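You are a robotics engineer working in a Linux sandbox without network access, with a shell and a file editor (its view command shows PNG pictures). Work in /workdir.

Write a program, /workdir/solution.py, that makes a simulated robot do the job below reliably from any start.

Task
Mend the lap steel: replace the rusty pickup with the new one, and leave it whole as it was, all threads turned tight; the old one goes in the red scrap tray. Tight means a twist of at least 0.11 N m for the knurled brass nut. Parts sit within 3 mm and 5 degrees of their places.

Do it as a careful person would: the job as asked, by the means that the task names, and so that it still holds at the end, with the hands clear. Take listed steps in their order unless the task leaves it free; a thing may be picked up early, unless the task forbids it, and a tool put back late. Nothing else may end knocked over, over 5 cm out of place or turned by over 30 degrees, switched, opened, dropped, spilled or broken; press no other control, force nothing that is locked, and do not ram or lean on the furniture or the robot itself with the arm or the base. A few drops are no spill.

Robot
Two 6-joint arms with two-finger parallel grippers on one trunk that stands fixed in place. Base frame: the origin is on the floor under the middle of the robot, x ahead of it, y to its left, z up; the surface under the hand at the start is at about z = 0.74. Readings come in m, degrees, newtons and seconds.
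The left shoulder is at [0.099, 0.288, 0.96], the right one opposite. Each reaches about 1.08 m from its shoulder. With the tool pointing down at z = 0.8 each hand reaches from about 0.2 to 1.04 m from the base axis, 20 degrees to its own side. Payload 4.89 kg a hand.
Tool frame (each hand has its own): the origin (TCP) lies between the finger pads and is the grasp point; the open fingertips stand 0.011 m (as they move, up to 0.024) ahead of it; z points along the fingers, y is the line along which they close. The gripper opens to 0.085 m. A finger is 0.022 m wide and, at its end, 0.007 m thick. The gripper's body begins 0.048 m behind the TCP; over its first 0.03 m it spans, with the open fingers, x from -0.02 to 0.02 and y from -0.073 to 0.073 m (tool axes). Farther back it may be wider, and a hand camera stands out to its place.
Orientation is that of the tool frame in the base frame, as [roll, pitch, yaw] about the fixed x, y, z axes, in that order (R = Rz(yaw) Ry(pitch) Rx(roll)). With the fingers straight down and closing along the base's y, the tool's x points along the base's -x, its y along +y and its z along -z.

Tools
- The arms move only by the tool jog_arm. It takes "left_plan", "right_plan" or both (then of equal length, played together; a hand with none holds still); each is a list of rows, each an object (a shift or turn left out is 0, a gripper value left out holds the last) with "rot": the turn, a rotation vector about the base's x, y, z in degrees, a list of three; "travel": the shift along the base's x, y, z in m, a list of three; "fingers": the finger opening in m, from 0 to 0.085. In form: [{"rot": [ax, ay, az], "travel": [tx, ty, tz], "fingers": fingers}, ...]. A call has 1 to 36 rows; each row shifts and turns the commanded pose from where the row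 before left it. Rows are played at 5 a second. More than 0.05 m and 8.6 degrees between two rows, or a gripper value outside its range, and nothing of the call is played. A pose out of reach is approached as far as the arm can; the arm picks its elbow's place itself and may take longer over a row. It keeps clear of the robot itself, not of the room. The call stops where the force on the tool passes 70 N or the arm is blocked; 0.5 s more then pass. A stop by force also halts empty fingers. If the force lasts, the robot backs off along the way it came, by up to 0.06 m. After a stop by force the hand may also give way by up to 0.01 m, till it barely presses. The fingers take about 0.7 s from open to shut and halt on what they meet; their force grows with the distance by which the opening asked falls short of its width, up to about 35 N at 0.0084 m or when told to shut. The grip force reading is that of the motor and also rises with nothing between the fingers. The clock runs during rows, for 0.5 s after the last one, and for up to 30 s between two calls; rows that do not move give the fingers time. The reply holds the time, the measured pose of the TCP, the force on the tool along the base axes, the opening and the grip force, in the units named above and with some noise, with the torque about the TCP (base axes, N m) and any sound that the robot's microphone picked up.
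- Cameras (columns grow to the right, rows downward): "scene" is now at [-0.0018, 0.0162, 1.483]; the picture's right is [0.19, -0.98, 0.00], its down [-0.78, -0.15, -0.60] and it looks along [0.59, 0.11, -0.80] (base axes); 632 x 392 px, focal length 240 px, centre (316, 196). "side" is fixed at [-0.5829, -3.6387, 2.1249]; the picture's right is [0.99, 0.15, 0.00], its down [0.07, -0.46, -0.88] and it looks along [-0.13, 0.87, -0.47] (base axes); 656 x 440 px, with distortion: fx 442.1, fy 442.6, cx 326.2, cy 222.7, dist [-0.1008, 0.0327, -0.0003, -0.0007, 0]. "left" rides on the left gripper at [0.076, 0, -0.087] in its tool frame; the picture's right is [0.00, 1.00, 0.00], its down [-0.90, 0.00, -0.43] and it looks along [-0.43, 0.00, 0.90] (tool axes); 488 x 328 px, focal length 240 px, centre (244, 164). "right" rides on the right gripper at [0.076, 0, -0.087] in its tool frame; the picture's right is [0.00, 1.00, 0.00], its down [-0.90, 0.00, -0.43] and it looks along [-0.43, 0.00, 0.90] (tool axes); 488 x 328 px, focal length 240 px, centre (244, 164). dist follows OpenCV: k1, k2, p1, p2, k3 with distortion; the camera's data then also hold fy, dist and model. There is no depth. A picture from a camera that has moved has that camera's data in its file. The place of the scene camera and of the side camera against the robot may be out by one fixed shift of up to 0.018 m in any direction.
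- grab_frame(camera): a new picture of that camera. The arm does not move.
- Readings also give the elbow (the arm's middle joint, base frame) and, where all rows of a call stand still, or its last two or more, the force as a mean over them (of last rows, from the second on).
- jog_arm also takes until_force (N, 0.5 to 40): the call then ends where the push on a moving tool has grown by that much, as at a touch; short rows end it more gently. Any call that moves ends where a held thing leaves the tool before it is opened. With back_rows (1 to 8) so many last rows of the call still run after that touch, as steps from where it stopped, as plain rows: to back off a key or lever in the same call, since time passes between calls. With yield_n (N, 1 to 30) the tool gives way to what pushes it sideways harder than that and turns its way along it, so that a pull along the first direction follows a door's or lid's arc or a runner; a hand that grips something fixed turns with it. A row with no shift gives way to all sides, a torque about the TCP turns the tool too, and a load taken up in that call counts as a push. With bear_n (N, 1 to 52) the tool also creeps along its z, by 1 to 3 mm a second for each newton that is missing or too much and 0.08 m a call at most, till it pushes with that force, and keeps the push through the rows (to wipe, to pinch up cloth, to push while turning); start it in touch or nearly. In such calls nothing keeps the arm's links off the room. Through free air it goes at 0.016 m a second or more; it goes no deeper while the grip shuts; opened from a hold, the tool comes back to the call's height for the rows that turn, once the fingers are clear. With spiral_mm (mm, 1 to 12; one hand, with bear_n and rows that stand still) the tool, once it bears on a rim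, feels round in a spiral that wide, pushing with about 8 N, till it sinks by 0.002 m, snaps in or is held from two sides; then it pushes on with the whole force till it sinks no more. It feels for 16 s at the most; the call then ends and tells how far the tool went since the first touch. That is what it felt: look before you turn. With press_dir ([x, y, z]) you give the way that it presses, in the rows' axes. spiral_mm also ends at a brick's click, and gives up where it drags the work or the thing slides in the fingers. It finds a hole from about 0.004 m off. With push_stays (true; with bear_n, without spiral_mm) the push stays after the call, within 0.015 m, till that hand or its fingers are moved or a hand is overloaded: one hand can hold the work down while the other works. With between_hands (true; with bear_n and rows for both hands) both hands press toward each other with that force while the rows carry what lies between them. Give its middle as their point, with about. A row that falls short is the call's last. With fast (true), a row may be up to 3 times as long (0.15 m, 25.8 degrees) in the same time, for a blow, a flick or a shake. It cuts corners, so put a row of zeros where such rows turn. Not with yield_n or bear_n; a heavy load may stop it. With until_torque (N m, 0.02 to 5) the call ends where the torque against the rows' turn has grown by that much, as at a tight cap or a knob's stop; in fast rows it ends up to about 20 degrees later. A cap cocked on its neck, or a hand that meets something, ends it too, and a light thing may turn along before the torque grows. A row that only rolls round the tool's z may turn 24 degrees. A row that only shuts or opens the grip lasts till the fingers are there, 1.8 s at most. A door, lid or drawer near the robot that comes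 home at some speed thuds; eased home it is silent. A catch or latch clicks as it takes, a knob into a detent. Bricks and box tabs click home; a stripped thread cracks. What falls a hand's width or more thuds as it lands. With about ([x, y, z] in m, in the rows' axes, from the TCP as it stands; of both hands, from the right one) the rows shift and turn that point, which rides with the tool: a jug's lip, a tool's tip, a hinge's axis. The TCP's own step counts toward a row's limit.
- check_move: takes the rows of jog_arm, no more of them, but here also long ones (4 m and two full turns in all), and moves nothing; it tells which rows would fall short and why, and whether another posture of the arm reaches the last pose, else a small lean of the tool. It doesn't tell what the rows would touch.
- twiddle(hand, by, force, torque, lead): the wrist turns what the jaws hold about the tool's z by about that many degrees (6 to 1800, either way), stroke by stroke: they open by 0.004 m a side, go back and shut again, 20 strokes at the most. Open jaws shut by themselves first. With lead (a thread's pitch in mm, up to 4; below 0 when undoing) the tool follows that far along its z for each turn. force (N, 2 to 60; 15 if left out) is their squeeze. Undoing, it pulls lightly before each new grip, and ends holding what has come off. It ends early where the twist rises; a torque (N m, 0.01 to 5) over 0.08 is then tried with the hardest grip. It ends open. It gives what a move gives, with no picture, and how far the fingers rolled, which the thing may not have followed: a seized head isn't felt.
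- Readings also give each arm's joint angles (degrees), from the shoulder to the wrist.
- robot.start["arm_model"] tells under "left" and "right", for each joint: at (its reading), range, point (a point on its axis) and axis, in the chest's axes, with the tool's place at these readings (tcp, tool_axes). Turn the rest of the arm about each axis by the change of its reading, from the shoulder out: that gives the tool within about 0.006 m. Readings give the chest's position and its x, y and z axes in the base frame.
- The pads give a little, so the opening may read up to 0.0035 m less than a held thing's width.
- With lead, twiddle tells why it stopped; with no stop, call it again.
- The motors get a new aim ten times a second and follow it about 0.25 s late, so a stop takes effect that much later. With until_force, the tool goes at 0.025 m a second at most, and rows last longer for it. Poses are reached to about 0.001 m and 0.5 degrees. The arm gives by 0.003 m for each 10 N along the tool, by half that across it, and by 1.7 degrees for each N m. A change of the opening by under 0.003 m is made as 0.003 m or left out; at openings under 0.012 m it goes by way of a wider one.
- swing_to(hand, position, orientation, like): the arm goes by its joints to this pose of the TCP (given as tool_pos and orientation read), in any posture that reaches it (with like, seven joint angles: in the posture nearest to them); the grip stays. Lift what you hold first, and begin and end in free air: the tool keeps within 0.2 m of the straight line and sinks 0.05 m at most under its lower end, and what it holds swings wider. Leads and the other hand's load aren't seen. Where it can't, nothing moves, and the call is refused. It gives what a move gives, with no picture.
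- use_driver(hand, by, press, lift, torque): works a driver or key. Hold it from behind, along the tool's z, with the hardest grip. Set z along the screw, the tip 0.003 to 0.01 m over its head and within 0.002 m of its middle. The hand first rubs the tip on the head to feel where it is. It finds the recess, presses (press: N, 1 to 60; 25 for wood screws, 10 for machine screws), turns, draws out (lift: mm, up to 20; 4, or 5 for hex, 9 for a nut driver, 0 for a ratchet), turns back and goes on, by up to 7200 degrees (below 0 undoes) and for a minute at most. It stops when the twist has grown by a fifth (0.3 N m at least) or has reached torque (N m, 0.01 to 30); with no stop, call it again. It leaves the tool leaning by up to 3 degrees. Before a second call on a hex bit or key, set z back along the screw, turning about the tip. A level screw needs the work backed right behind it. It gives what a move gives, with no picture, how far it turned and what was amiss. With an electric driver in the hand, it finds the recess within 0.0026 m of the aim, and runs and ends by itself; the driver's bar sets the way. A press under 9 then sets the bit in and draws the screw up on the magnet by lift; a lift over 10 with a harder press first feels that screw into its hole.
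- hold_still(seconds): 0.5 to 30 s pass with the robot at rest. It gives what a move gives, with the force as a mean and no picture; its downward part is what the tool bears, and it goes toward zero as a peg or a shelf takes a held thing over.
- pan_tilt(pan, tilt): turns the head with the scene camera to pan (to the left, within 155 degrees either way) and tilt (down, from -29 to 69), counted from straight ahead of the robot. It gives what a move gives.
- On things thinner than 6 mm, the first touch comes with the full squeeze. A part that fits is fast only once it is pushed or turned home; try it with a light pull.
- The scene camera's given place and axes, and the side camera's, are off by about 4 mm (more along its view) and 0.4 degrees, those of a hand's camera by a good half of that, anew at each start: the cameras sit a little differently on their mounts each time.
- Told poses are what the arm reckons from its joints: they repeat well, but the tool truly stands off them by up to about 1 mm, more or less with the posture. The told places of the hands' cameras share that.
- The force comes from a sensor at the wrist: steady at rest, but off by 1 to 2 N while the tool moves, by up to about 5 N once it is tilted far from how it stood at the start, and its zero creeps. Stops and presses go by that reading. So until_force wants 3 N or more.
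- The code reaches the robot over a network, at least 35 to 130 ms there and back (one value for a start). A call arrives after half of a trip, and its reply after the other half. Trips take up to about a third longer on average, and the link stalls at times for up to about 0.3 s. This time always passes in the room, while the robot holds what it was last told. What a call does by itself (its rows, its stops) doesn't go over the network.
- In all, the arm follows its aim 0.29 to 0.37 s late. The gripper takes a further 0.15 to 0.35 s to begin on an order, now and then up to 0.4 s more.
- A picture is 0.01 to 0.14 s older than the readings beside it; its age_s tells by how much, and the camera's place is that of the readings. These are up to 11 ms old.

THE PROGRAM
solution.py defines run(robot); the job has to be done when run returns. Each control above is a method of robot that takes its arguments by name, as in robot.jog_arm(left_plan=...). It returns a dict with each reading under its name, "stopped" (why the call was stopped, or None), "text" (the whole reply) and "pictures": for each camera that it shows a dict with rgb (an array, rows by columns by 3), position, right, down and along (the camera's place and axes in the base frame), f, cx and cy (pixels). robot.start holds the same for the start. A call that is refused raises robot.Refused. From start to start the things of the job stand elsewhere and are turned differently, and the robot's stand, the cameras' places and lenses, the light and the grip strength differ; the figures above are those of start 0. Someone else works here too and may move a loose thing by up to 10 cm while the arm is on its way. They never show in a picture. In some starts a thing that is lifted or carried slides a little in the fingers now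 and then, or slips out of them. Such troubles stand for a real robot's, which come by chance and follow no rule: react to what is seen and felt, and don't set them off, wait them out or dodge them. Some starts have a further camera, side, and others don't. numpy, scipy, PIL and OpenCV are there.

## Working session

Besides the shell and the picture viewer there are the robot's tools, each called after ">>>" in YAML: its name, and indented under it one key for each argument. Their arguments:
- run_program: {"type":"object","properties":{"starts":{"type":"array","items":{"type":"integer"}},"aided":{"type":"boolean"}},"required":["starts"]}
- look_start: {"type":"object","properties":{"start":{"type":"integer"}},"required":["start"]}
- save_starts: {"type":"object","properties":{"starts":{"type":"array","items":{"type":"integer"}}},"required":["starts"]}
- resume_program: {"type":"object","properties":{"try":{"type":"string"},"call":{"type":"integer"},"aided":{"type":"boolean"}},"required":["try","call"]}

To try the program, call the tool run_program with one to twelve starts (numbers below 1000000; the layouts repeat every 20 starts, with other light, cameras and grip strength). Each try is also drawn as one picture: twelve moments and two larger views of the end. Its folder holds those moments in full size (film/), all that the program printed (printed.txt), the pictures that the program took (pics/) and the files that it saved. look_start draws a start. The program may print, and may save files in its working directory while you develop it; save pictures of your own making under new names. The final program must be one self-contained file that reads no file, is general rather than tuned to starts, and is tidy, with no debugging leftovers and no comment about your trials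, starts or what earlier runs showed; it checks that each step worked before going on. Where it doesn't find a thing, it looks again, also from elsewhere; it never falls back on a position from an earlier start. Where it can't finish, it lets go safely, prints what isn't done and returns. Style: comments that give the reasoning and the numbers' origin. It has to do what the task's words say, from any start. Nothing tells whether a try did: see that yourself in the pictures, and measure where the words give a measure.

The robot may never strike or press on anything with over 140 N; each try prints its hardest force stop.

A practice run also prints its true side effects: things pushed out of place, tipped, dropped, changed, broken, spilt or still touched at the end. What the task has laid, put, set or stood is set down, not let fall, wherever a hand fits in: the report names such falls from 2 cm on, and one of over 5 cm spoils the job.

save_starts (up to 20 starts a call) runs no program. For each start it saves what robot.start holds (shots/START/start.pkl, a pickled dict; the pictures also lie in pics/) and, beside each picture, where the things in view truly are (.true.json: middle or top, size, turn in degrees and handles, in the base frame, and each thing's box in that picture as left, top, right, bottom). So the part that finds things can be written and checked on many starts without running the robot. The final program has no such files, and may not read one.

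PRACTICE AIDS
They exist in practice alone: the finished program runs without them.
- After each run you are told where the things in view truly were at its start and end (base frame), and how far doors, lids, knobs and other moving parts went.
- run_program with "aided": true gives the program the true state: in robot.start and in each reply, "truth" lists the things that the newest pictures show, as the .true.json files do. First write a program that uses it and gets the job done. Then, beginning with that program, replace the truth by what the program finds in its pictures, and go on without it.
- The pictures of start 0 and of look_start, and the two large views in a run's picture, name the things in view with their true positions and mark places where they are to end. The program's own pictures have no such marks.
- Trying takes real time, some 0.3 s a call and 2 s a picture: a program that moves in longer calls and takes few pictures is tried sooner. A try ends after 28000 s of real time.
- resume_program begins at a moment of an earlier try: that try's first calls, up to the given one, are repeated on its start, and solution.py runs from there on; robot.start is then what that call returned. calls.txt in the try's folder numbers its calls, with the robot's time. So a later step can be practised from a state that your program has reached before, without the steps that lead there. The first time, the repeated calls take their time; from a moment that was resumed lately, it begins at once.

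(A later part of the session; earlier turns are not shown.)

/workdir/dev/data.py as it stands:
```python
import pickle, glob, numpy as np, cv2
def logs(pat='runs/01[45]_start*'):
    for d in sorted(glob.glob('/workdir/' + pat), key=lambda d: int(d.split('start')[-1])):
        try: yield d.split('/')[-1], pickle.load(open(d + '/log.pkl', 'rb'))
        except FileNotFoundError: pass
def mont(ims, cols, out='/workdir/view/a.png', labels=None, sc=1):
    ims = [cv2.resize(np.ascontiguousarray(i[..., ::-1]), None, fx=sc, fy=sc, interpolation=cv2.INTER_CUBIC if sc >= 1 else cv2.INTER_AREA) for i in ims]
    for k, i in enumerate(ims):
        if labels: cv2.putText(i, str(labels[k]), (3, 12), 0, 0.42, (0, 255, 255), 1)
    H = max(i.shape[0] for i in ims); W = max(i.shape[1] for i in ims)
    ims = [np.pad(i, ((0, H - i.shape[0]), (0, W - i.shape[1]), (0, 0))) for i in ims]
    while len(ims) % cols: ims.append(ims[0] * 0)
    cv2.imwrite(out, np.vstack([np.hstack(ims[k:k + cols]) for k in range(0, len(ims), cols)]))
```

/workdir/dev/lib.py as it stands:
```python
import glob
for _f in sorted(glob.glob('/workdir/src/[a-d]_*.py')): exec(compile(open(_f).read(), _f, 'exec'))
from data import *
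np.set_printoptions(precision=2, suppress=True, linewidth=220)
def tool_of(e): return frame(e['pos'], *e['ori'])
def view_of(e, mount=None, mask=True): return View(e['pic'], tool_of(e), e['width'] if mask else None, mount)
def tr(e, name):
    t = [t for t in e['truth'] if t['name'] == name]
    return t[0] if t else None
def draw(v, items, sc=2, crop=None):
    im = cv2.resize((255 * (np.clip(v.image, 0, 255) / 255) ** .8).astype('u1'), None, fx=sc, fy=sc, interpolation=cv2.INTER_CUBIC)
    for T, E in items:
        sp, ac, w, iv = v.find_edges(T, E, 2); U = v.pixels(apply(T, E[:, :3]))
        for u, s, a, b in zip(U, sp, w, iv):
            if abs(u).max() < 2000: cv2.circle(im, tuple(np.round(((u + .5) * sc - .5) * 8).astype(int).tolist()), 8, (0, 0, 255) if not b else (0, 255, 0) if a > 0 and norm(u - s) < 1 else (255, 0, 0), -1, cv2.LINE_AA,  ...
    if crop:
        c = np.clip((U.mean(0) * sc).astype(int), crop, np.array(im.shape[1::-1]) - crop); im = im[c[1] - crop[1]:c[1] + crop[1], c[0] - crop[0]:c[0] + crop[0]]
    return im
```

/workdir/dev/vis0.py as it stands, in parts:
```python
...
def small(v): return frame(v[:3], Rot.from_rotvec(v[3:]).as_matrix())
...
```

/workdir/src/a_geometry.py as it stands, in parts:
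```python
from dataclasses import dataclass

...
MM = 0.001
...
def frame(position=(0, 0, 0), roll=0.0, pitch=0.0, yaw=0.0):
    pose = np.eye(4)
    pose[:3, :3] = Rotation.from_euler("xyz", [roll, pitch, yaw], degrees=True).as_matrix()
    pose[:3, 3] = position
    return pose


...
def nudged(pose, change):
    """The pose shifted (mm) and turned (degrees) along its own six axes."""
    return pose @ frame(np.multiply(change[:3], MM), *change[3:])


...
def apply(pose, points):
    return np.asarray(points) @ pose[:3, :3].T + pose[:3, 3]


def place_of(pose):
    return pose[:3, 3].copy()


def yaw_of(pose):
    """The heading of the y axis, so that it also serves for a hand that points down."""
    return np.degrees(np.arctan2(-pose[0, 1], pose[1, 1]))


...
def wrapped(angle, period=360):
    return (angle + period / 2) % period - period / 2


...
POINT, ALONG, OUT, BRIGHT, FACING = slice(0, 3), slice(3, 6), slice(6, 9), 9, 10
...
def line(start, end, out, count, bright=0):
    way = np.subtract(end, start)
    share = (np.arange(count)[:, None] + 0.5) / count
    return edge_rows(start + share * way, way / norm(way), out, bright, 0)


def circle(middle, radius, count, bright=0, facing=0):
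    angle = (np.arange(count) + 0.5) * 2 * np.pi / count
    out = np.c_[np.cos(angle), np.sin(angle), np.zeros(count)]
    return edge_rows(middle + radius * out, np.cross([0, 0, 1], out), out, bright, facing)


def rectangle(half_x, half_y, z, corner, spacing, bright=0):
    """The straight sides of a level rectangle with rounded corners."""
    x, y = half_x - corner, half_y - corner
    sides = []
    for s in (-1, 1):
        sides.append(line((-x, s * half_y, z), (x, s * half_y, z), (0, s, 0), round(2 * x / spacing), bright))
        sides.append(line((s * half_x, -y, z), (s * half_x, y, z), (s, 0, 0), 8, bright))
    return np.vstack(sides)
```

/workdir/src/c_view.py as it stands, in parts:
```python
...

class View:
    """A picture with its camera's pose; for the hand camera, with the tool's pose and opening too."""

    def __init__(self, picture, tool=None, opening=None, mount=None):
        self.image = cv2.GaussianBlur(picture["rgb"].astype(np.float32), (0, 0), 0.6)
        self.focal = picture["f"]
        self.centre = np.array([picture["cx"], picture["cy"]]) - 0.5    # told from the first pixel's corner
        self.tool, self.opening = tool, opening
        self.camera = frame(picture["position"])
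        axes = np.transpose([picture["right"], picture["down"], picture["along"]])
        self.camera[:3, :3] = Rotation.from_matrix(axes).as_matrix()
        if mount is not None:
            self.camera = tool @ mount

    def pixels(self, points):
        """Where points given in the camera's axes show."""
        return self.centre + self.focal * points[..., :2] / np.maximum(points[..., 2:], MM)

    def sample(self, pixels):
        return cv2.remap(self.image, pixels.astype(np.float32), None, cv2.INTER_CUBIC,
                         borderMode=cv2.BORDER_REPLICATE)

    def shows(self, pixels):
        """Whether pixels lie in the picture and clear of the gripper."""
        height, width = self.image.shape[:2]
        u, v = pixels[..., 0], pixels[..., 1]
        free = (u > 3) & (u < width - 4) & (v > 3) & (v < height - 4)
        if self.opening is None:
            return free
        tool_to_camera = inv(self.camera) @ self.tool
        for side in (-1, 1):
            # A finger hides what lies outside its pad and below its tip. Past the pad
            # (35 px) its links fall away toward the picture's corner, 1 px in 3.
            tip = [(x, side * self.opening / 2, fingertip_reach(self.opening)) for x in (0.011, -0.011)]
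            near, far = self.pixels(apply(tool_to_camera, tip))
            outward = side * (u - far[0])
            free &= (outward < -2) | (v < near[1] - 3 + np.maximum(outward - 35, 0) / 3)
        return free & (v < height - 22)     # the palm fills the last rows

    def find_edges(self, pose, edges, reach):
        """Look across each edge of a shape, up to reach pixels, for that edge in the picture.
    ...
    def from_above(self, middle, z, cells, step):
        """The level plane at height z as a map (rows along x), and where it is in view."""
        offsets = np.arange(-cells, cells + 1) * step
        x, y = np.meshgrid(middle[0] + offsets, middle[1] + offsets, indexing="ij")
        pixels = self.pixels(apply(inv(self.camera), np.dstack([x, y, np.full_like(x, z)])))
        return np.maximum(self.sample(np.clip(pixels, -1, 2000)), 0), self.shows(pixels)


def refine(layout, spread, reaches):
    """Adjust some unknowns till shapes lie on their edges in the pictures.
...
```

View /workdir/view/a.png

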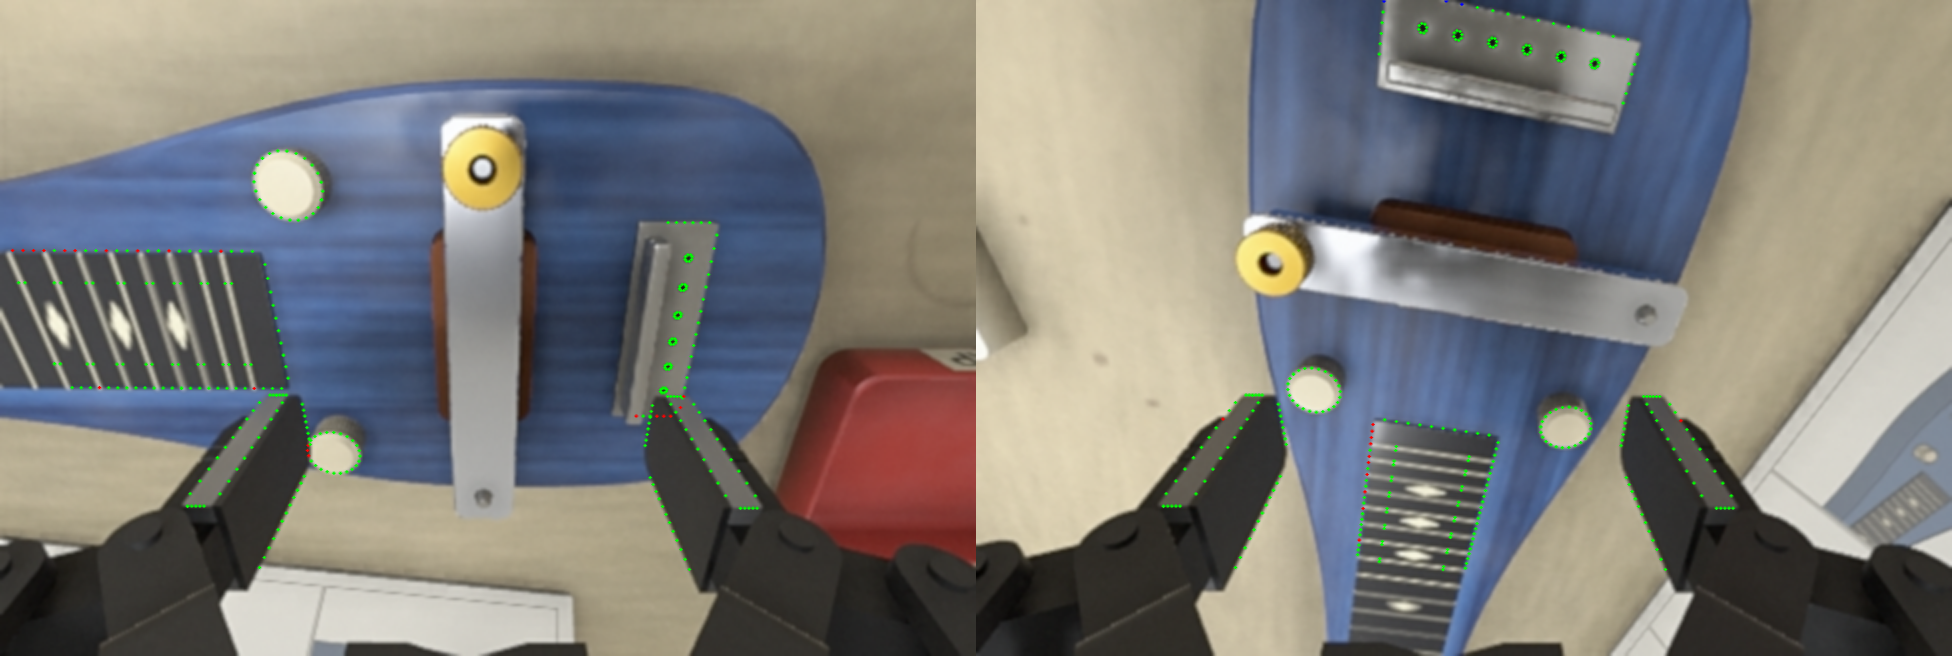

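```bash
cd /workdir/dev && cat > ba3.py <<'E'
from lib import *
_, CAL = pickle.load(open('ba2.pkl', 'rb'))
def O(s): return type('o', (), s)
def pickup(s, b=-1):
    g = O(s); return np.vstack([rectangle(g.x, g.y, g.z, 7, 3)] + [circle(((i - 2.5) * g.p, 0, g.pz), g.r, 8, b) for i in range(6)])
def rest(s):
    g = O(s); return np.vstack([rectangle(g.x, g.y, g.z, 5, 4)] + [circle((k * g.h, 0, g.hz), g.r, 20) for k in (-1, 1)])
def nut(s):
    g = O(s); return np.vstack([circle((0, 0, g.z), g.r, 40, 0, -1), circle((0, 0, g.z2), g.r2, 20, 0, 1), circle((0, 0, g.z3), g.r3, 40, 0, 1), circle((0, 0, g.hz), g.hr, 16, -1)])
def tray(s):
    g = O(s); return rectangle(g.x, g.y, g.z, 16, 8)
M = {'new pickup': (pickup, dict(x=35, y=17, z=22, p=10.4, pz=22.3, r=2.3), .011), 'rusty pickup': (lambda s: pickup(s, 1), dict(x=35, y=17, z=22, p=10.4, pz=22.3, r=2.3), .011),
     'hand rest': (rest, dict(x=70, y=11, z=10, h=58, hz=10, r=3.25), .005), 'knurled brass nut': (nut, dict(z=10, r=10, z2=10.5, r2=9.5, z3=0.5, r3=10, hz=10.5, hr=3.4), .0053)}
G = {k: [] for k in M}
for n, L in logs():
    mount, g, d = CAL[n]
    for name in M:
        groups = [L[i:i + 2] for i in range(len(L) - 1) if (L[i]['tag'], L[i + 1]['tag']) in (('above ' + name, 'near ' + name), ('left ' + name, 'after ' + name))]
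        if 'nut' in name: groups.append(L[1:7])
        for es in groups:
            t = tr(es[0], name)
            if t is None or t['centre'] != tr(es[1], name)['centre']: continue
            z = t['centre'][2] - M[name][2]; z = min([.74, .744, .766, .791, .801], key=lambda a: abs(a - z))
            G[name].append((n, [view_of(e, mount) for e in es], frame(np.r_[t['centre'][:2], z] + d, yaw=t['yaw'] if 'nut' not in name else 0), z))
ims = []
for name, (mk, S, _) in M.items():
    D = G[name]; keys = list(S); X = np.zeros((len(D), 6))
    lay = lambda d, x, E: [(v, inv(v.camera) @ nudged(d[2], x), E) for v in d[1]]
    res = lambda d, x, E, ms: np.concatenate([((v.pixels(apply(T, E[:, :3])) - m[0]) * m[1]).sum(1) * m[2] for (v, T, E), m in zip(lay(d, x, E), ms)])
    for it, reach in enumerate([4, 4, 3, 3, 2, 2, 2, 2]):
        E = mk(S); dE = [mk({**S, k: S[k] + .01}) for k in keys]
        ns = len(keys); A = np.zeros((ns + X.size,) * 2); B = np.zeros(len(A)); rr = []
        for i, d in enumerate(D):
            ms = [v.find_edges(T, E, reach) for v, T, E in lay(d, X[i], E)]
            r = res(d, X[i], E, ms); rr.append(r)
            J = np.array([(res(d, X[i], a, ms) - r) / .01 for a in dE] + [(res(d, X[i] + .01 * e, E, ms) - r) / .01 for e in np.eye(6)]).T
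            w = 4 / (1 + (r / (0.2 * reach)) ** 2); idx = np.r_[np.arange(ns), ns + 6 * i + np.arange(6)]
            A[np.ix_(idx, idx)] += J.T @ (J * w[:, None]); B[idx] -= J.T @ (w * r)
            pr = 1 / np.array([.5, .5, .2, .1, .1, 1]) ** 2
            A[idx[ns:], idx[ns:]] += pr; B[idx[ns:]] -= pr * X[i]
        A[range(ns), range(ns)] += 0.1
        dx = np.linalg.solve(A, B); X += dx[ns:].reshape(X.shape)
        for k, v in zip(keys, dx): S[k] += v
    r = np.concatenate(rr); print(name, len(D), 'median abs res', np.median(np.abs(r[r != 0])).round(2), {k: round(float(v), 2) for k, v in S.items()})
    Z = np.array([d[3] for d in D])
    for z in set(Z): print('   ', z, X[Z == z].mean(0), X[Z == z].std(0))
    for i in (0, 1, 18, 19, 31):
        v, T, E = lay(D[i], X[i], E)[1]; ims.append(draw(v, [(T, E)], 3 if 'nut' in name else 2, (90, 200 if 'rest' in name else 130)))
mont(ims, 10)
E
time python ba3.py
```

```text
new pickup 36 median abs res 0.28 {'x': 33.67, 'y': 16.48, 'z': 22.36, 'p': 12.96, 'pz': 21.48, 'r': 2.69}
    0.74 [-0.11 -0.   -0.01  0.   -0.    0.11] [0.32 0.27 0.03 0.01 0.   0.4 ]
    0.766 [-0.12  0.09  0.01 -0.   -0.   -0.02] [0.3  0.22 0.03 0.01 0.   0.34]
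rusty pickup 37 median abs res 0.18 {'x': 35.09, 'y': 17.35, 'z': 21.36, 'p': 9.58, 'pz': 22.09, 'r': 2.6}
    0.766 [-0.03 -0.1  -0.    0.    0.   -0.18] [0.14 0.15 0.02 0.   0.   0.24]
    0.744 [-0.03  0.08  0.   -0.   -0.    0.02] [0.23 0.25 0.02 0.   0.   0.13]Traceback (most recent call last):
  File "/workdir/dev/ba3.py", line 36, in <module>
    J = np.array([(res(d, X[i], a, ms) - r) / .01 for a in dE] + [(res(d, X[i] + .01 * e, E, ms) - r) / .01 for e in np.eye(6)]).T
                   ~~~^^^^^^^^^^^^^^^^
  File "/workdir/dev/ba3.py", line 29, in <lambda>
    res = lambda d, x, E, ms: np.concatenate([((v.pixels(apply(T, E[:, :3])) - m[0]) * m[1]).sum(1) * m[2] for (v, T, E), m in zip(lay(d, x, E), ms)])
                                                ~~~~~~~~~~~~~~~~~~~~~~~~~~~~~^~~~~~
ValueError: operands could not be broadcast together with shapes (122,2) (120,2) 

real	0m2.548s
user	0m2.022s
sys	0m0.728s
```

View /workdir/view/a.png

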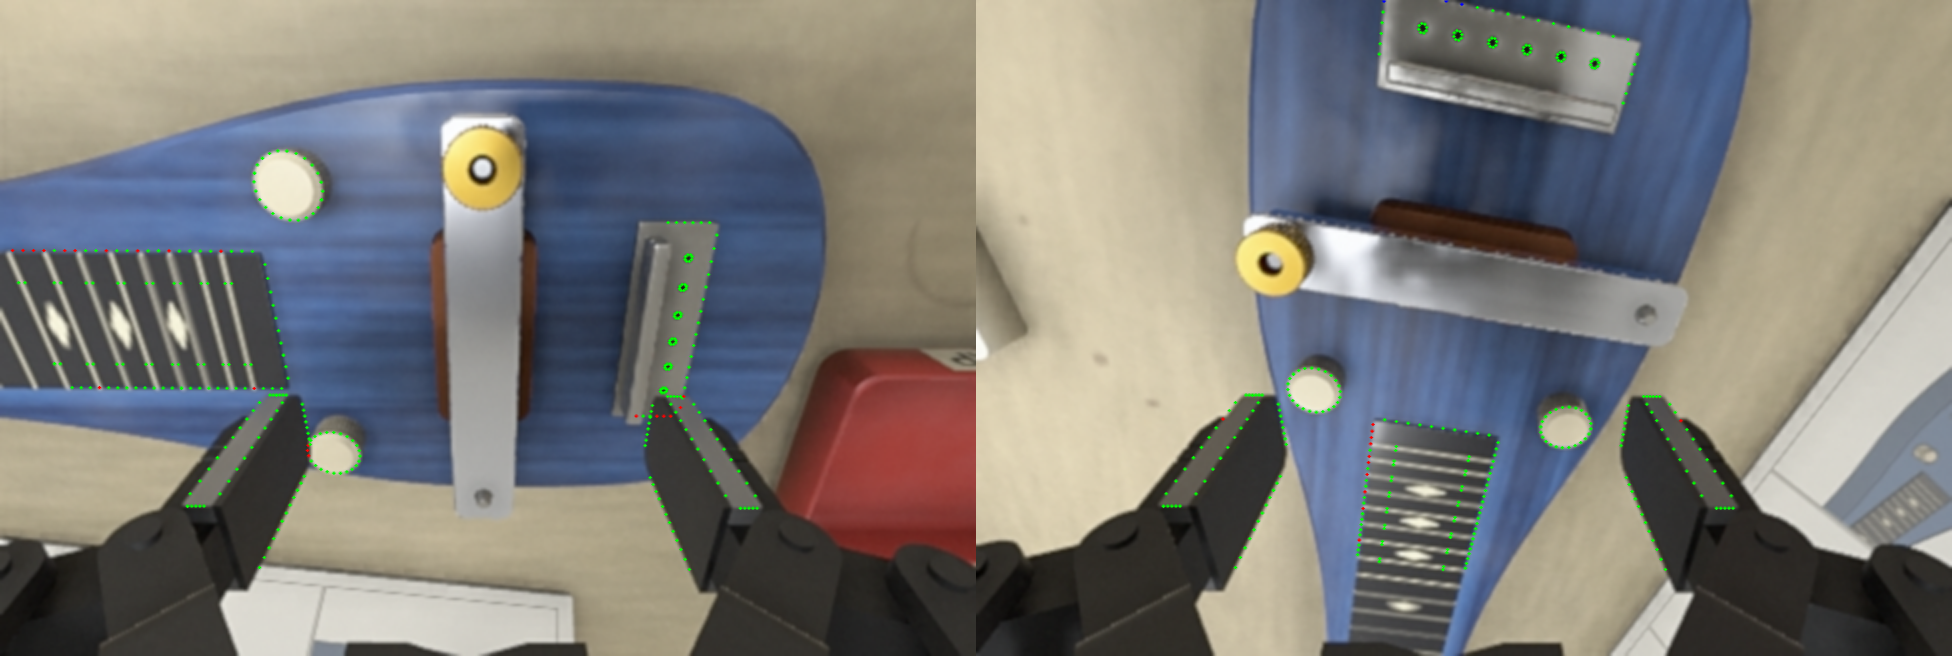

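```bash
cd /workdir/dev && python - <<'E'
import re
p='/workdir/src/a_geometry.py'; s=open(p).read()
s=s.replace("def rectangle(half_x, half_y, z, corner, spacing, bright=0):","def rectangle(half_x, half_y, z, corner, count):").replace("round(2 * x / spacing), bright))","count))").replace("(s, 0, 0), 8, bright))","(s, 0, 0), 8))")
open(p,'w').write(s)
p='ba3.py'; s=open(p).read()
s=s.replace("g.z, 7, 3)","g.z, 7, 18)").replace("g.z, 5, 4)","g.z, 5, 30)").replace("p=10.4","p=9.6")
open(p,'w').write(s)
E
time python ba3.py
```

```text
new pickup 36 median abs res 0.31 {'x': 33.67, 'y': 16.49, 'z': 22.4, 'p': 9.7, 'pz': 23.48, 'r': 4.15}
    0.74 [-0.01  0.    0.01  0.   -0.    0.07] [0.15 0.3  0.02 0.01 0.   0.34]
    0.766 [-0.06  0.09 -0.01 -0.   -0.   -0.14] [0.17 0.23 0.02 0.01 0.   0.29]
rusty pickup 37 median abs res 0.13 {'x': 35.09, 'y': 17.0, 'z': 21.43, 'p': 9.56, 'pz': 22.58, 'r': 2.57}
    0.766 [-0.03 -0.1  -0.    0.   -0.   -0.01] [0.14 0.14 0.02 0.   0.   0.14]
    0.744 [-0.02  0.06  0.   -0.   -0.    0.04] [0.23 0.27 0.02 0.   0.   0.15]
hand rest 72 median abs res 0.37 {'x': 72.72, 'y': 10.55, 'z': 10.11, 'h': 58.96, 'hz': 7.22, 'r': 4.47}
    0.791 [ 0.7   0.47  0.02 -0.   -0.01  0.38] [0.27 0.29 0.1  0.   0.01 0.3 ]
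    0.74 [ 0.01 -0.27 -0.02  0.   -0.    0.32] [0.06 0.26 0.02 0.   0.   0.65]
knurled brass nut 55 median abs res 0.23 {'z': 9.48, 'r': 9.84, 'z2': 10.51, 'r2': 10.09, 'z3': -0.14, 'r3': 9.76, 'hz': 9.65, 'hr': 3.36}
    0.74 [ 0.14  0.23  0.02 -0.   -0.    0.  ] [0.32 0.3  0.09 0.   0.   0.  ]
    0.801 [ 0.09  0.09 -0.05 -0.   -0.01 -0.  ] [0.05 0.06 0.08 0.01 0.01 0.  ]
real	0m5.008s
user	0m4.495s
sys	0m0.734s
```

View /workdir/view/a.png

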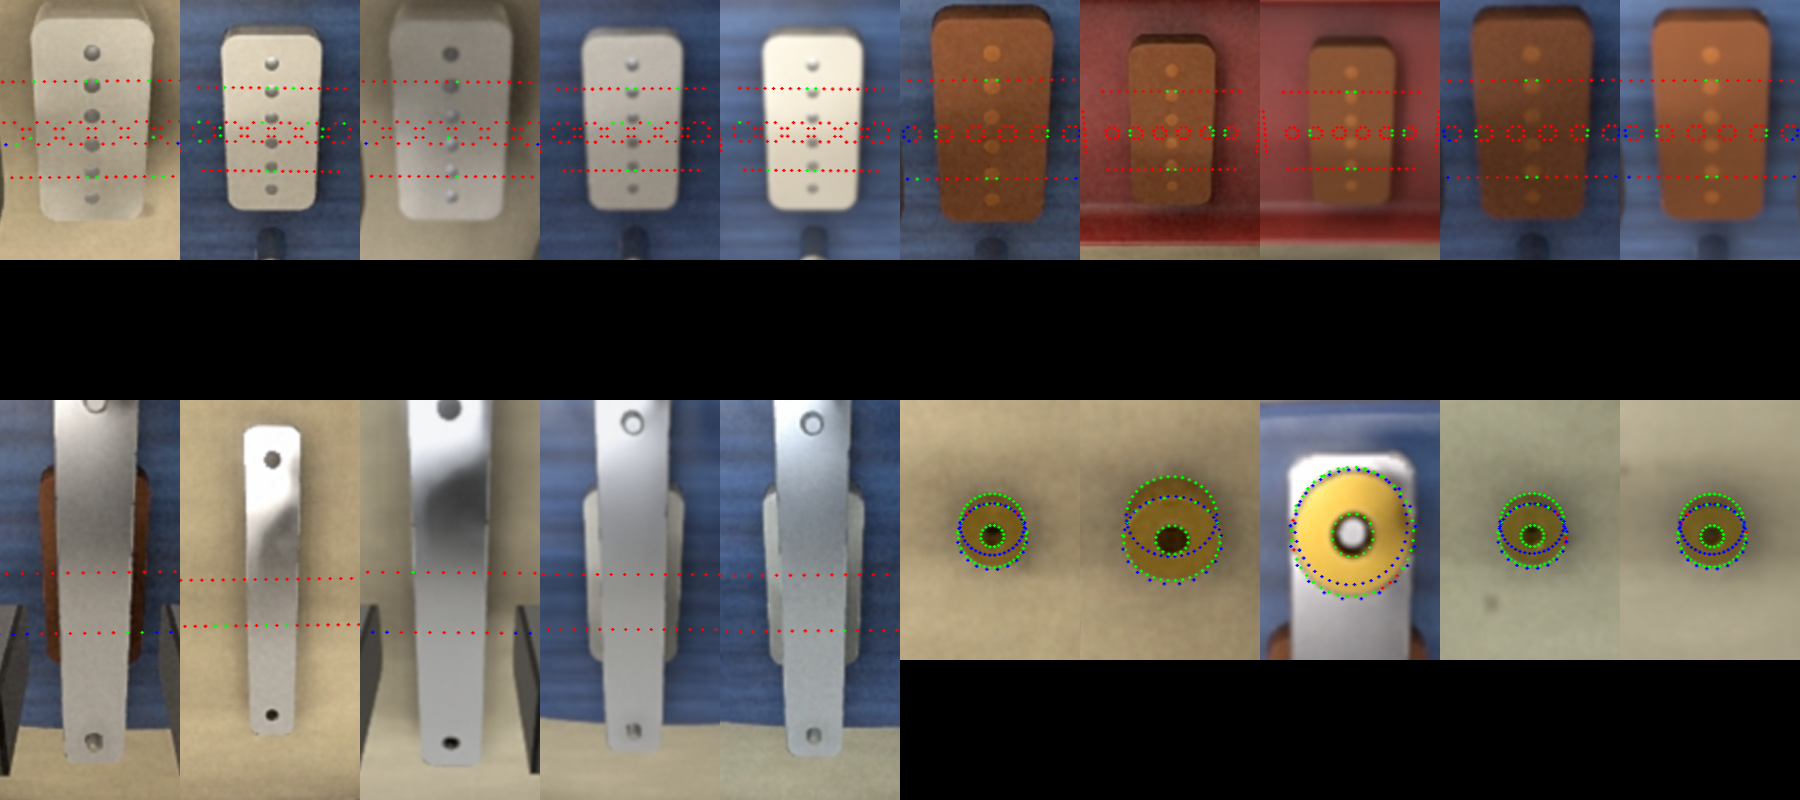

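```bash
cd /workdir/dev && sed -i "s/yaw=t\['yaw'\] if/yaw=t['yaw'] + 90 if/; s/p=9.6/p=10.4/g" ba3.py && python ba3.py
```

```text
new pickup 36 median abs res 0.13 {'x': 34.77, 'y': 16.96, 'z': 21.24, 'p': 9.99, 'pz': 21.85, 'r': 2.22}
    0.74 [ 0.03  0.13 -0.07 -0.    0.01  0.11] [0.25 0.36 0.12 0.01 0.02 0.29]
    0.766 [ 0.07  0.15  0.07 -0.   -0.    0.05] [0.23 0.37 0.17 0.01 0.03 0.2 ]
rusty pickup 37 median abs res 0.11 {'x': 34.75, 'y': 16.84, 'z': 21.11, 'p': 9.99, 'pz': 21.76, 'r': 2.31}
    0.766 [-0.33  0.07  0.02 -0.    0.01  0.1 ] [0.16 0.15 0.09 0.   0.02 0.09]
    0.744 [-0.08  0.05 -0.03  0.   -0.01  0.04] [0.32 0.27 0.11 0.   0.02 0.24]
hand rest 72 median abs res 0.25 {'x': 69.44, 'y': 10.88, 'z': 9.23, 'h': 57.85, 'hz': 9.36, 'r': 3.12}
    0.791 [-0.28  0.11  0.03  0.   -0.    0.02] [0.28 0.23 0.13 0.   0.03 0.2 ]
    0.74 [ 0.02  0.21 -0.03 -0.    0.   -0.05] [0.27 0.29 0.11 0.   0.04 0.23]
knurled brass nut 55 median abs res 0.23 {'z': 9.48, 'r': 9.84, 'z2': 10.51, 'r2': 10.09, 'z3': -0.14, 'r3': 9.76, 'hz': 9.65, 'hr': 3.36}
    0.74 [ 0.14  0.23  0.02 -0.   -0.    0.  ] [0.32 0.3  0.09 0.   0.   0.  ]
    0.801 [ 0.09  0.09 -0.05 -0.   -0.01 -0.  ] [0.05 0.06 0.08 0.01 0.01 0.  ]
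```

View /workdir/view/a.png

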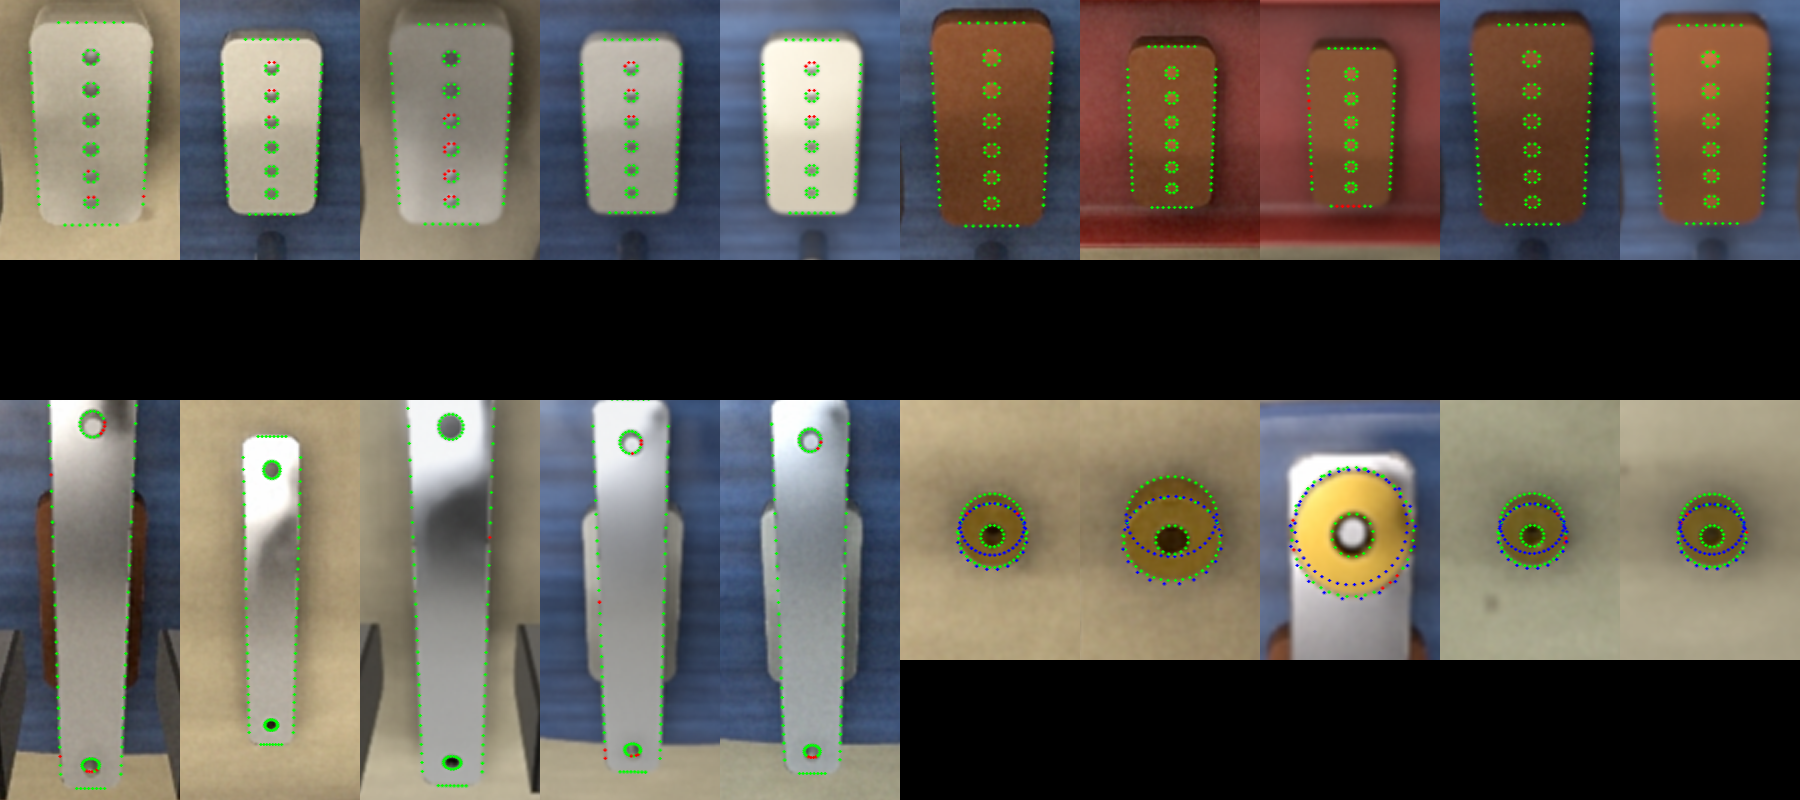

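```bash
cd /workdir/src && cat > b_shapes.py <<'E'
# All measures of shapes are in mm. They are the things' own dimensions, taken from
# calibrated hand camera pictures to about 0.2 mm; none says where a thing stands.

def guitar_edges():
    """Origin on the table under the pocket; x across from stud to pin, y toward the bridge."""
    edges = [line((-36, 75.8, 38.8), (36, 75.8, 38.8), (0, 1, 0), 16),              # bridge plate
             line((-25, -74.4, 36.5), (25, -74.4, 36.5), (0, 1, 0), 10, -1)]        # fretboard's end
    edges += [circle((10.38 * (k - 2.5), 68.05, 38.8), 1.2, 8, -1) for k in range(6)]    # string holes
    for s in (-1, 1):
        edges += [line((37.7 * s, 58, 38.8), (37.7 * s, 74, 38.8), (s, 0, 0), 6),          # plate's ends
                  line((27.1 * s, -76, 36.5), (27.1 * s, -160, 36.5), (s, 0, 0), 24, -1),  # fretboard's sides
                  circle((49.9 * s, -57.8, 46.8), 10, 24, 1)]                              # knobs
        for y in (-87.8, -96.0, -105.3, -114.8, -124.7, -135.5, -146.5, -158.8):           # frets
            edges.append(line((-32, y + 1.1 * s, 37.65), (32, y + 1.1 * s, 37.65), (0, s, 0), 2, 1))
    return np.vstack(edges)


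def guitar_outline():
    y = np.array([119, 100, 80, 20, -60, -180, -280, -400, -480, -540])
    half_width = np.array([15, 57, 71, 78, 72, 46, 35, 32, 37, 20])
    return np.r_[np.c_[half_width, y], np.c_[-half_width, y][::-1]]


def pad_edges():
    """The finger pads in the tool's frame, with the gripper wide open."""
    edges = []
    for s in (-1, 1):
        edges += [line((11, 44 * s, 7.6), (11, 48.5 * s, 7.6), (0, 0, 1), 6, -1),
                  line((11, 45 * s, -26.2), (11, 48.5 * s, -26.2), (0, 0, -1), 5, 1),
                  line((11, 49.25 * s, 6), (11, 49.25 * s, -25), (0, s, 0), 10),
                  line((11, 44.05 * s, 6), (11, 44.05 * s, -25), (0, -s, 0), 10, 1),
                  line((7, 42.6 * s, 11), (-7, 42.6 * s, 11), (0, -s, 0), 8, -1),
                  line((-11, 42.75 * s, 6), (-11, 42.75 * s, -22), (0, -s, 0), 12, -1)]
    return np.vstack(edges)


# The origin of a loose thing is the middle of its underside, and x runs along it.

def pickup_edges(poles_bright):
    poles = [circle((10 * (k - 2.5), 0, 21.8), 2.25, 8, poles_bright) for k in range(6)]
    return np.vstack([rectangle(34.75, 16.95, 21.2, 7, 18), *poles])


def rest_edges():
    holes = [circle((57.85 * s, 0, 9.35), 3.1, 20) for s in (-1, 1)]
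    return np.vstack([rectangle(69.45, 10.9, 9.25, 5, 30), *holes])


def nut_edges():
    return np.vstack([circle((0, 0, 9.5), 9.85, 40, facing=-1), circle((0, 0, 10.5), 10.1, 20, facing=1),
                      circle((0, 0, 0), 9.8, 40, facing=1), circle((0, 0, 9.65), 3.35, 16, -1)])


def oblong(length, width, corner):
    """An outline with its corners cut off."""
    x, y = length / 2, width / 2
    half = np.array([(x, y - corner), (x - corner, y), (corner - x, y), (-x, y - corner)])
    return np.r_[half, -half]


def points_within(outline, least, most, count=120):
    """About count points, spread evenly, that lie least to most mm inside an outline (below 0: outside)."""
    contour = outline.astype(np.float32)
    low, high = outline.min(0) - 15, outline.max(0) + 15
    grid = np.stack(np.meshgrid(*np.linspace(low, high, 61).T), axis=-1).reshape(-1, 2)
    chosen = np.array([p for p in grid if least <= cv2.pointPolygonTest(contour, tuple(p), True) <= most])
    chosen = chosen[np.linspace(0, len(chosen) - 1, count).astype(int)]
    return np.c_[chosen * MM, np.zeros(count)]


# A colour is a range of log(red / green) and one of log(green / blue). Both are counted
# from the wood of the table in the same picture, which takes out the light and the cast.
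WOOD = ((-0.08, 0.08), (-0.08, 0.12))
BLUE = ((-0.6, -0.1), (-0.85, -0.35))
RED = ((0.35, 1.5), (-0.35, 0.1))
RUST = ((0.3, 0.75), (0.12, 0.65))
BRASS = ((0.0, 0.4), (0.3, 1.8))
PALE = ((-0.2, 0.08), (-0.38, -0.07))


@dataclass(eq=False)
class Thing:
    name: str
    edges: np.ndarray
    outline: np.ndarray     # mm, from above
    height: float
    colour: tuple
    period: float           # the turn after which it looks the same; 0 for a round thing
    seat: tuple = None      # where it belongs, in the guitar's frame
    hold: float = None      # the TCP's height over its underside when it is gripped

    def __post_init__(self):
        self.length, self.width = np.ptp(self.outline, axis=0) * MM
        self.face = points_within(self.outline, 1.5, np.inf) + [0, 0, self.height]
        self.around = points_within(self.outline, -14, -8) + [0, 0, self.height]


GUITAR = Thing("lap steel", guitar_edges(), guitar_outline(), 0.037, BLUE, 360)
TRAY = Thing("scrap tray", rectangle(75, 55, 27, 16, 16), oblong(150, 110, 8), 0.027, RED, 180)
# Shut fingertips reach 24 mm past the TCP. The holds keep them 2 to 3 mm over what nut
# and rest lie on, and 3 mm over the body beside a pickup, whose pocket is 10 mm deep.
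NUT = Thing("brass nut", nut_edges(), oblong(20, 20, 6), 0.010, BRASS, 0, (-0.058, 0, 0.061), 0.027)
REST = Thing("hand rest", rest_edges(), oblong(140, 22, 3), 0.0095, PALE, 180, (0, 0, 0.051), 0.026)
OLD = Thing("rusty pickup", pickup_edges(1), oblong(70, 34, 4), 0.0215, RUST, 180, (0, 0, 0.026), 0.036)
NEW = Thing("new pickup", pickup_edges(-1), oblong(70, 34, 4), 0.0215, PALE, 180, (0, 0, 0.026), 0.036)
PADS = pad_edges()
BODY_TOP, TRAY_FLOOR = 0.036, 0.004     # over the table


E
python - <<'E'
p='c_view.py'; s=open(p).read()
s=s.replace('''class View:
''','''def hue(rgb):
    """log(red / green) and log(green / blue); the 8 added keeps the grain of dark pixels small."""
    return -np.diff(np.log(np.maximum(rgb, 0) + 8), axis=-1)


class View:
''')
s=s.replace('''            self.camera = tool @ mount
''','''            self.camera = tool @ mount
        # Of the light, nearly grey surfaces (walls, paper, table) the table is the yellowest.
        patches = cv2.resize(self.image, None, fx=0.125, fy=0.125, interpolation=cv2.INTER_AREA)
        hues = hue(patches)
        greyish = (patches.mean(2) > 60) & np.all((hues > (-0.1, -0.05)) & (hues < (0.22, 0.42)), axis=2)
        hues = hues[greyish] if greyish.any() else hues.reshape(-1, 2)
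        self.wood = np.median(hues[hues[:, 1] >= np.median(hues[:, 1])], axis=0)
''')
s=s.replace('''    def shows(self''','''    def has_colour(self, rgb, colour):
        low, high = np.transpose(colour) + self.wood
        return np.all((hue(rgb) > low) & (hue(rgb) < high), axis=-1) & (rgb.max(-1) > 30)

    def shows(self''')
s=s.replace("return np.maximum(self.sample(np.clip(pixels, -1, 2000)), 0), self.shows(pixels)","return self.sample(pixels), self.shows(pixels)")
s=s.replace("cv2.remap(self.image, pixels.astype(np.float32), None","cv2.remap(self.image, np.clip(pixels, -9, 9999).astype(np.float32), None")
open(p,'w').write(s)
E
cat > d_find.py <<'E'
# How far a pose is expected to be from its first guess: x, y, z in mm, then roll, pitch, yaw.
LYING = (5, 5, 0.3, 0.05, 0.05, 4)      # flat on a surface of known height
LOOSE = (5, 5, 4, 2, 3, 4)              # maybe propped up on something
GRIPPED = (1, 0.5, 4, 0.3, 2, 0.5)      # the pads centre and square it, but it can slide down and pivot
SURE = 0.65     # share of edges; a thing in view has about 0.9, a look-alike under 0.55


def fit(view, thing, guess, spread=LYING, reaches=(6, 4, 3, 2, 2)):
    """The thing's pose near a guess, and the share of its edges that bear it out (0 in a wrong colour)."""
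    to_camera = inv(view.camera)
    change, (share,) = refine(lambda x: [(view, to_camera @ nudged(guess, x), thing.edges)], spread, reaches)
    pose = nudged(guess, change)
    face = view.pixels(apply(to_camera @ pose, thing.face))
    in_view = view.shows(face)
    coloured = view.has_colour(view.sample(face[None])[0], thing.colour) & in_view
    return pose, share * (coloured.sum() > 0.3 * in_view.sum())


def best_fit(view, thing, guesses, spread=LYING):
    """The pose that the picture bears out best, or None if it bears out none."""
    pose, share = max((fit(view, thing, guess, spread) for guess in guesses),
                      key=lambda result: result[1], default=(None, 0))
    return pose if share >= SURE else None


def likely_poses(view, thing, middle, radius, step=0.0015, yaws=None, count=4):
    """Slide and turn the thing over a map of the level surface round middle; return the best places.

    A place scores up to 1 for the thing's colour on its face but not around it,
    and up to 1 for edges that run the right way.
    """
    cells, margin = int(radius / step) + 1, int(norm(thing.around[:, :2], axis=1).max() / step) + 2
    top, in_view = view.from_above(middle, middle[2] + thing.height, cells + margin, step)
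    top = cv2.GaussianBlur(top, (0, 0), 0.8)
    coloured = (view.has_colour(top, thing.colour) & in_view).astype(np.float32)
    along_x, along_y = np.gradient(top, axis=(0, 1))
    contrast = np.float32([norm(along_x * np.cos(a) + along_y * np.sin(a), axis=2)
                           for a in np.arange(8) * np.pi / 8])
    crosswise = np.roll(contrast, 4, axis=0)
    edginess = in_view * (contrast - crosswise) / (contrast + crosswise + 6)
    size = 2 * cells + 1

    def mean_at(maps, points):
        corners = np.round(points[:, :2] / step).astype(int) + margin
        return sum(m[i:i + size, j:j + size] for m, (i, j) in zip(maps, corners)) / len(points)

    yaws = np.arange(0, max(thing.period, 1), 3) if yaws is None else yaws
    scores = []
    for yaw in yaws:
        turn = frame(yaw=yaw)
        out = apply(turn, thing.edges[:, OUT])
        ways = np.round(np.arctan2(out[:, 1], out[:, 0]) * 8 / np.pi).astype(int) % 8
        scores.append(mean_at([edginess[way] for way in ways], apply(turn, thing.edges[:, POINT]))
                      + mean_at(repeat(coloured), apply(turn, thing.face))
                      - mean_at(repeat(coloured), apply(turn, thing.around)))
    scores, poses = np.array(scores), []
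    while len(poses) < count and scores.max() > 0.3:
        k, i, j = np.unravel_index(scores.argmax(), scores.shape)
        SC.append(scores.max())
        poses.append(frame(middle + np.array([i - cells, j - cells, 0]) * step, yaw=yaws[k]))
        scores[:, max(i - 4, 0):i + 5, max(j - 4, 0):j + 5] = 0
    return poses


def calibrate(views, guitar):
    """Find how the hand camera truly sits on the gripper, and the guitar's pose with it.

    The told mount is off by up to 5 mm, and the parts fit within 0.6 mm. The open pads
    show where the camera is on the hand; the guitar, seen from several sides, how it is turned.
    Returns mount, guitar pose and the smaller of the two shares of edges found.
    """
    told = inv(views[0].tool) @ views[0].camera
    whole = [copy(view) for view in views]
    for view in whole:
        view.opening = None     # the fingers aren't masked in these

    def pads(mount):
        return [(view, inv(mount), PADS) for view in whole]

    def both(x):
        moved = nudged(mount, x[:6])
        return pads(moved) + [(view, inv(view.tool @ moved) @ nudged(guitar, x[6:]), GUITAR.edges)
                              for view in views]

    def from_pads(guess):
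        shift, shares = refine(lambda x: pads(nudged(guess, x)), (3, 3, 3), (6, 4, 3, 2))
        return nudged(guess, shift), np.mean(shares)

    # The pads' edges lie close together, so begin from several sides and keep the best.
    mount, _ = max((from_pads(nudged(told, (x, y, 0))) for x in (-3, 0, 3) for y in (-3, 0, 3)),
                   key=lambda result: result[1])
    change, shares = refine(both, (2, 2, 2, 0.3, 0.3, 0.3, 5, 5, 3, 0.05, 0.05, 2), (6, 4, 3, 2, 2))
    return (nudged(mount, change[:6]), nudged(guitar, change[6:]),
            min(np.mean(shares[:len(views)]), np.mean(shares[len(views):])))


E
sed -i 's/^from dataclasses import dataclass/from copy import copy\nfrom dataclasses import dataclass\nfrom itertools import repeat/' a_geometry.py
cd ../dev && sed -i 's/^import glob/import glob\nSC = []/' lib.py && cat > t1.py <<'E'
from lib import *
import time, json
def err(p, t, per=180): return np.r_[(place_of(p) - t['centre'])[:2] * 1000, wrapped(yaw_of(p) - t['yaw'] - 90, per)]
items = [(n, L[0]) for n, L in logs()]
for k in (0, 19):
    s = pickle.load(open(f'../shots/{k}/start.pkl', 'rb')); t = json.load(open(glob.glob(f'../shots/{k}/pics/*scene*.true.json')[0]))
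    items.append((f'shot{k}', dict(pic=s['pictures']['scene'], truth=t if isinstance(t, list) else t['things'])))
for n, e in items:
    v = View(e['pic']); t0 = time.time(); out = [n]
    for th, nm, st, mid in ((GUITAR, 'hand rest', .006, None), (TRAY, 'red scrap tray', .005, 1), (NEW, 'new pickup', .003, 1)):
        SC.clear(); P = likely_poses(v, th, np.array([.6, 0, .74]) if mid is None else g, .5 if mid is None else .4, st)
        if mid is None: g = place_of(P[0])
        out += [err(P[0], tr(e, nm), th.period).round(0) if P else None, np.array(SC[:2])]
    print(*out, round(time.time() - t0, 1), v.wood)
E
python t1.py
```

```text
014_start1 [-11. -14.  -3.] [0.6  0.58] [ -6. -14. -90.] [1.54 0.99] [ -5. -14.  -1.] [1.43 1.09] 1.0 [0.14 0.3 ]
014_start2 [-19.  10.   0.] [0.67 0.55] [ -9.  10. -90.] [1.55 1.03] [-4. 13.  1.] [1.42 1.08] 0.9 [0.04 0.17]
014_start3 [-15. -20.   0.] [0.61 0.58] [ -5. -20. -90.] [1.55 1.05] [ -2. -18.  -1.] [1.44 1.12] 0.9 [0.13 0.23]
014_start4 [  3. -10.   0.] [0.64 0.58] [ 13. -10. -90.] [1.54 1.11] [17. -6.  4.] [1.4 1.1] 1.0 [0.06 0.24]
014_start5 [-11. -14.   0.] [0.64 0.55] [ -6. -14. -90.] [1.55 1.03] [  1. -14.   2.] [1.4  1.13] 1.0 [0.07 0.19]
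014_start6 [-15.  -2.   0.] [0.66 0.54] [ -3.   5. -90.] [1.55 0.97] [184.  70.  60.] [1.1  1.08] 0.9 [0.07 0.18]
015_start7 [-21. -20.   0.] [0.65 0.61] [-11. -20. -90.] [1.51 0.98] [ -2. -16.   1.] [1.45 1.13] 1.0 [0.03 0.21]
015_start8 [  37. -500. -171.] [0.55 0.54] [   32. -1040.   -84.] [0.57 0.55] [ 270. -943.   20.] [0.98 0.96] 1.0 [0.04 0.18]
015_start9 [ -1. -74.   0.] [0.6  0.59] [ 19. -14. -90.] [1.53 1.16] [20. -8. -1.] [1.49 1.15] 0.9 [0.07 0.19]
015_start10 [   7. -524. -171.] [0.54 0.54] [ 191. -511.   43.] [0.55 0.5 ] [ 298. -937.   78.] [0.98 0.94] 1.0 [0.07 0.19]
015_start11 [7. 4. 0.] [0.57 0.56] [ 17.   9. -90.] [1.51 0.96] [22. 11. -1.] [1.46 1.1 ] 1.0 [0.07 0.22]
015_start12 [-23.  -8.   0.] [0.68 0.61] [-13.  -8. -90.] [1.55 1.08] [-10.  -8.   0.] [1.47 1.09] 1.0 [0.01 0.18]
015_start13 [-11. -18.   0.] [0.68 0.58] [ -1. -13. -90.] [1.48 1.1 ] [ -1. -14.  -4.] [1.47 1.05] 0.9 [0.07 0.18]
015_start14 [-23.  -2.   0.] [0.63 0.57] [-13.  -2. -90.] [1.59 1.06] [-11.   2.  -2.] [1.44 1.1 ] 1.0 [0.11 0.23]
015_start15 [ 7. -8. -3.] [0.62 0.59] [  7.  -8. -90.] [1.55 0.97] [13. -3.  1.] [1.43 1.1 ] 1.0 [0.09 0.25]
015_start16 [-17. -14.   0.] [0.69 0.58] [ -7. -14. -90.] [1.56 1.06] [ -3. -13.   0.] [1.39 1.15] 0.9 [0.11 0.24]
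015_start17 [-5. -8.  0.] [0.66 0.58] [ -0.  -3. -90.] [1.57 1.  ] [ 7. -3.  1.] [1.53 1.08] 0.9 [0.11 0.23]
015_start18 [-3. -2.  0.] [0.64 0.59] [ 12.   3. -90.] [1.53 1.19] [14.  5. -1.] [1.4  1.11] 1.0 [0.08 0.23]
shot0 [-29.  -2.   0.] [0.68 0.59] [-19.  -2. -90.] [1.6  1.12] [-18.   0.  -3.] [1.45 1.08] 1.0 [0.1  0.26]
shot19 [-29.  -4.   0.] [0.58 0.53] [-19.  -4. -90.] [1.54 0.98] [-17.  -1.  -1.] [1.39 1.12] 0.9 [0.07 0.19]
```

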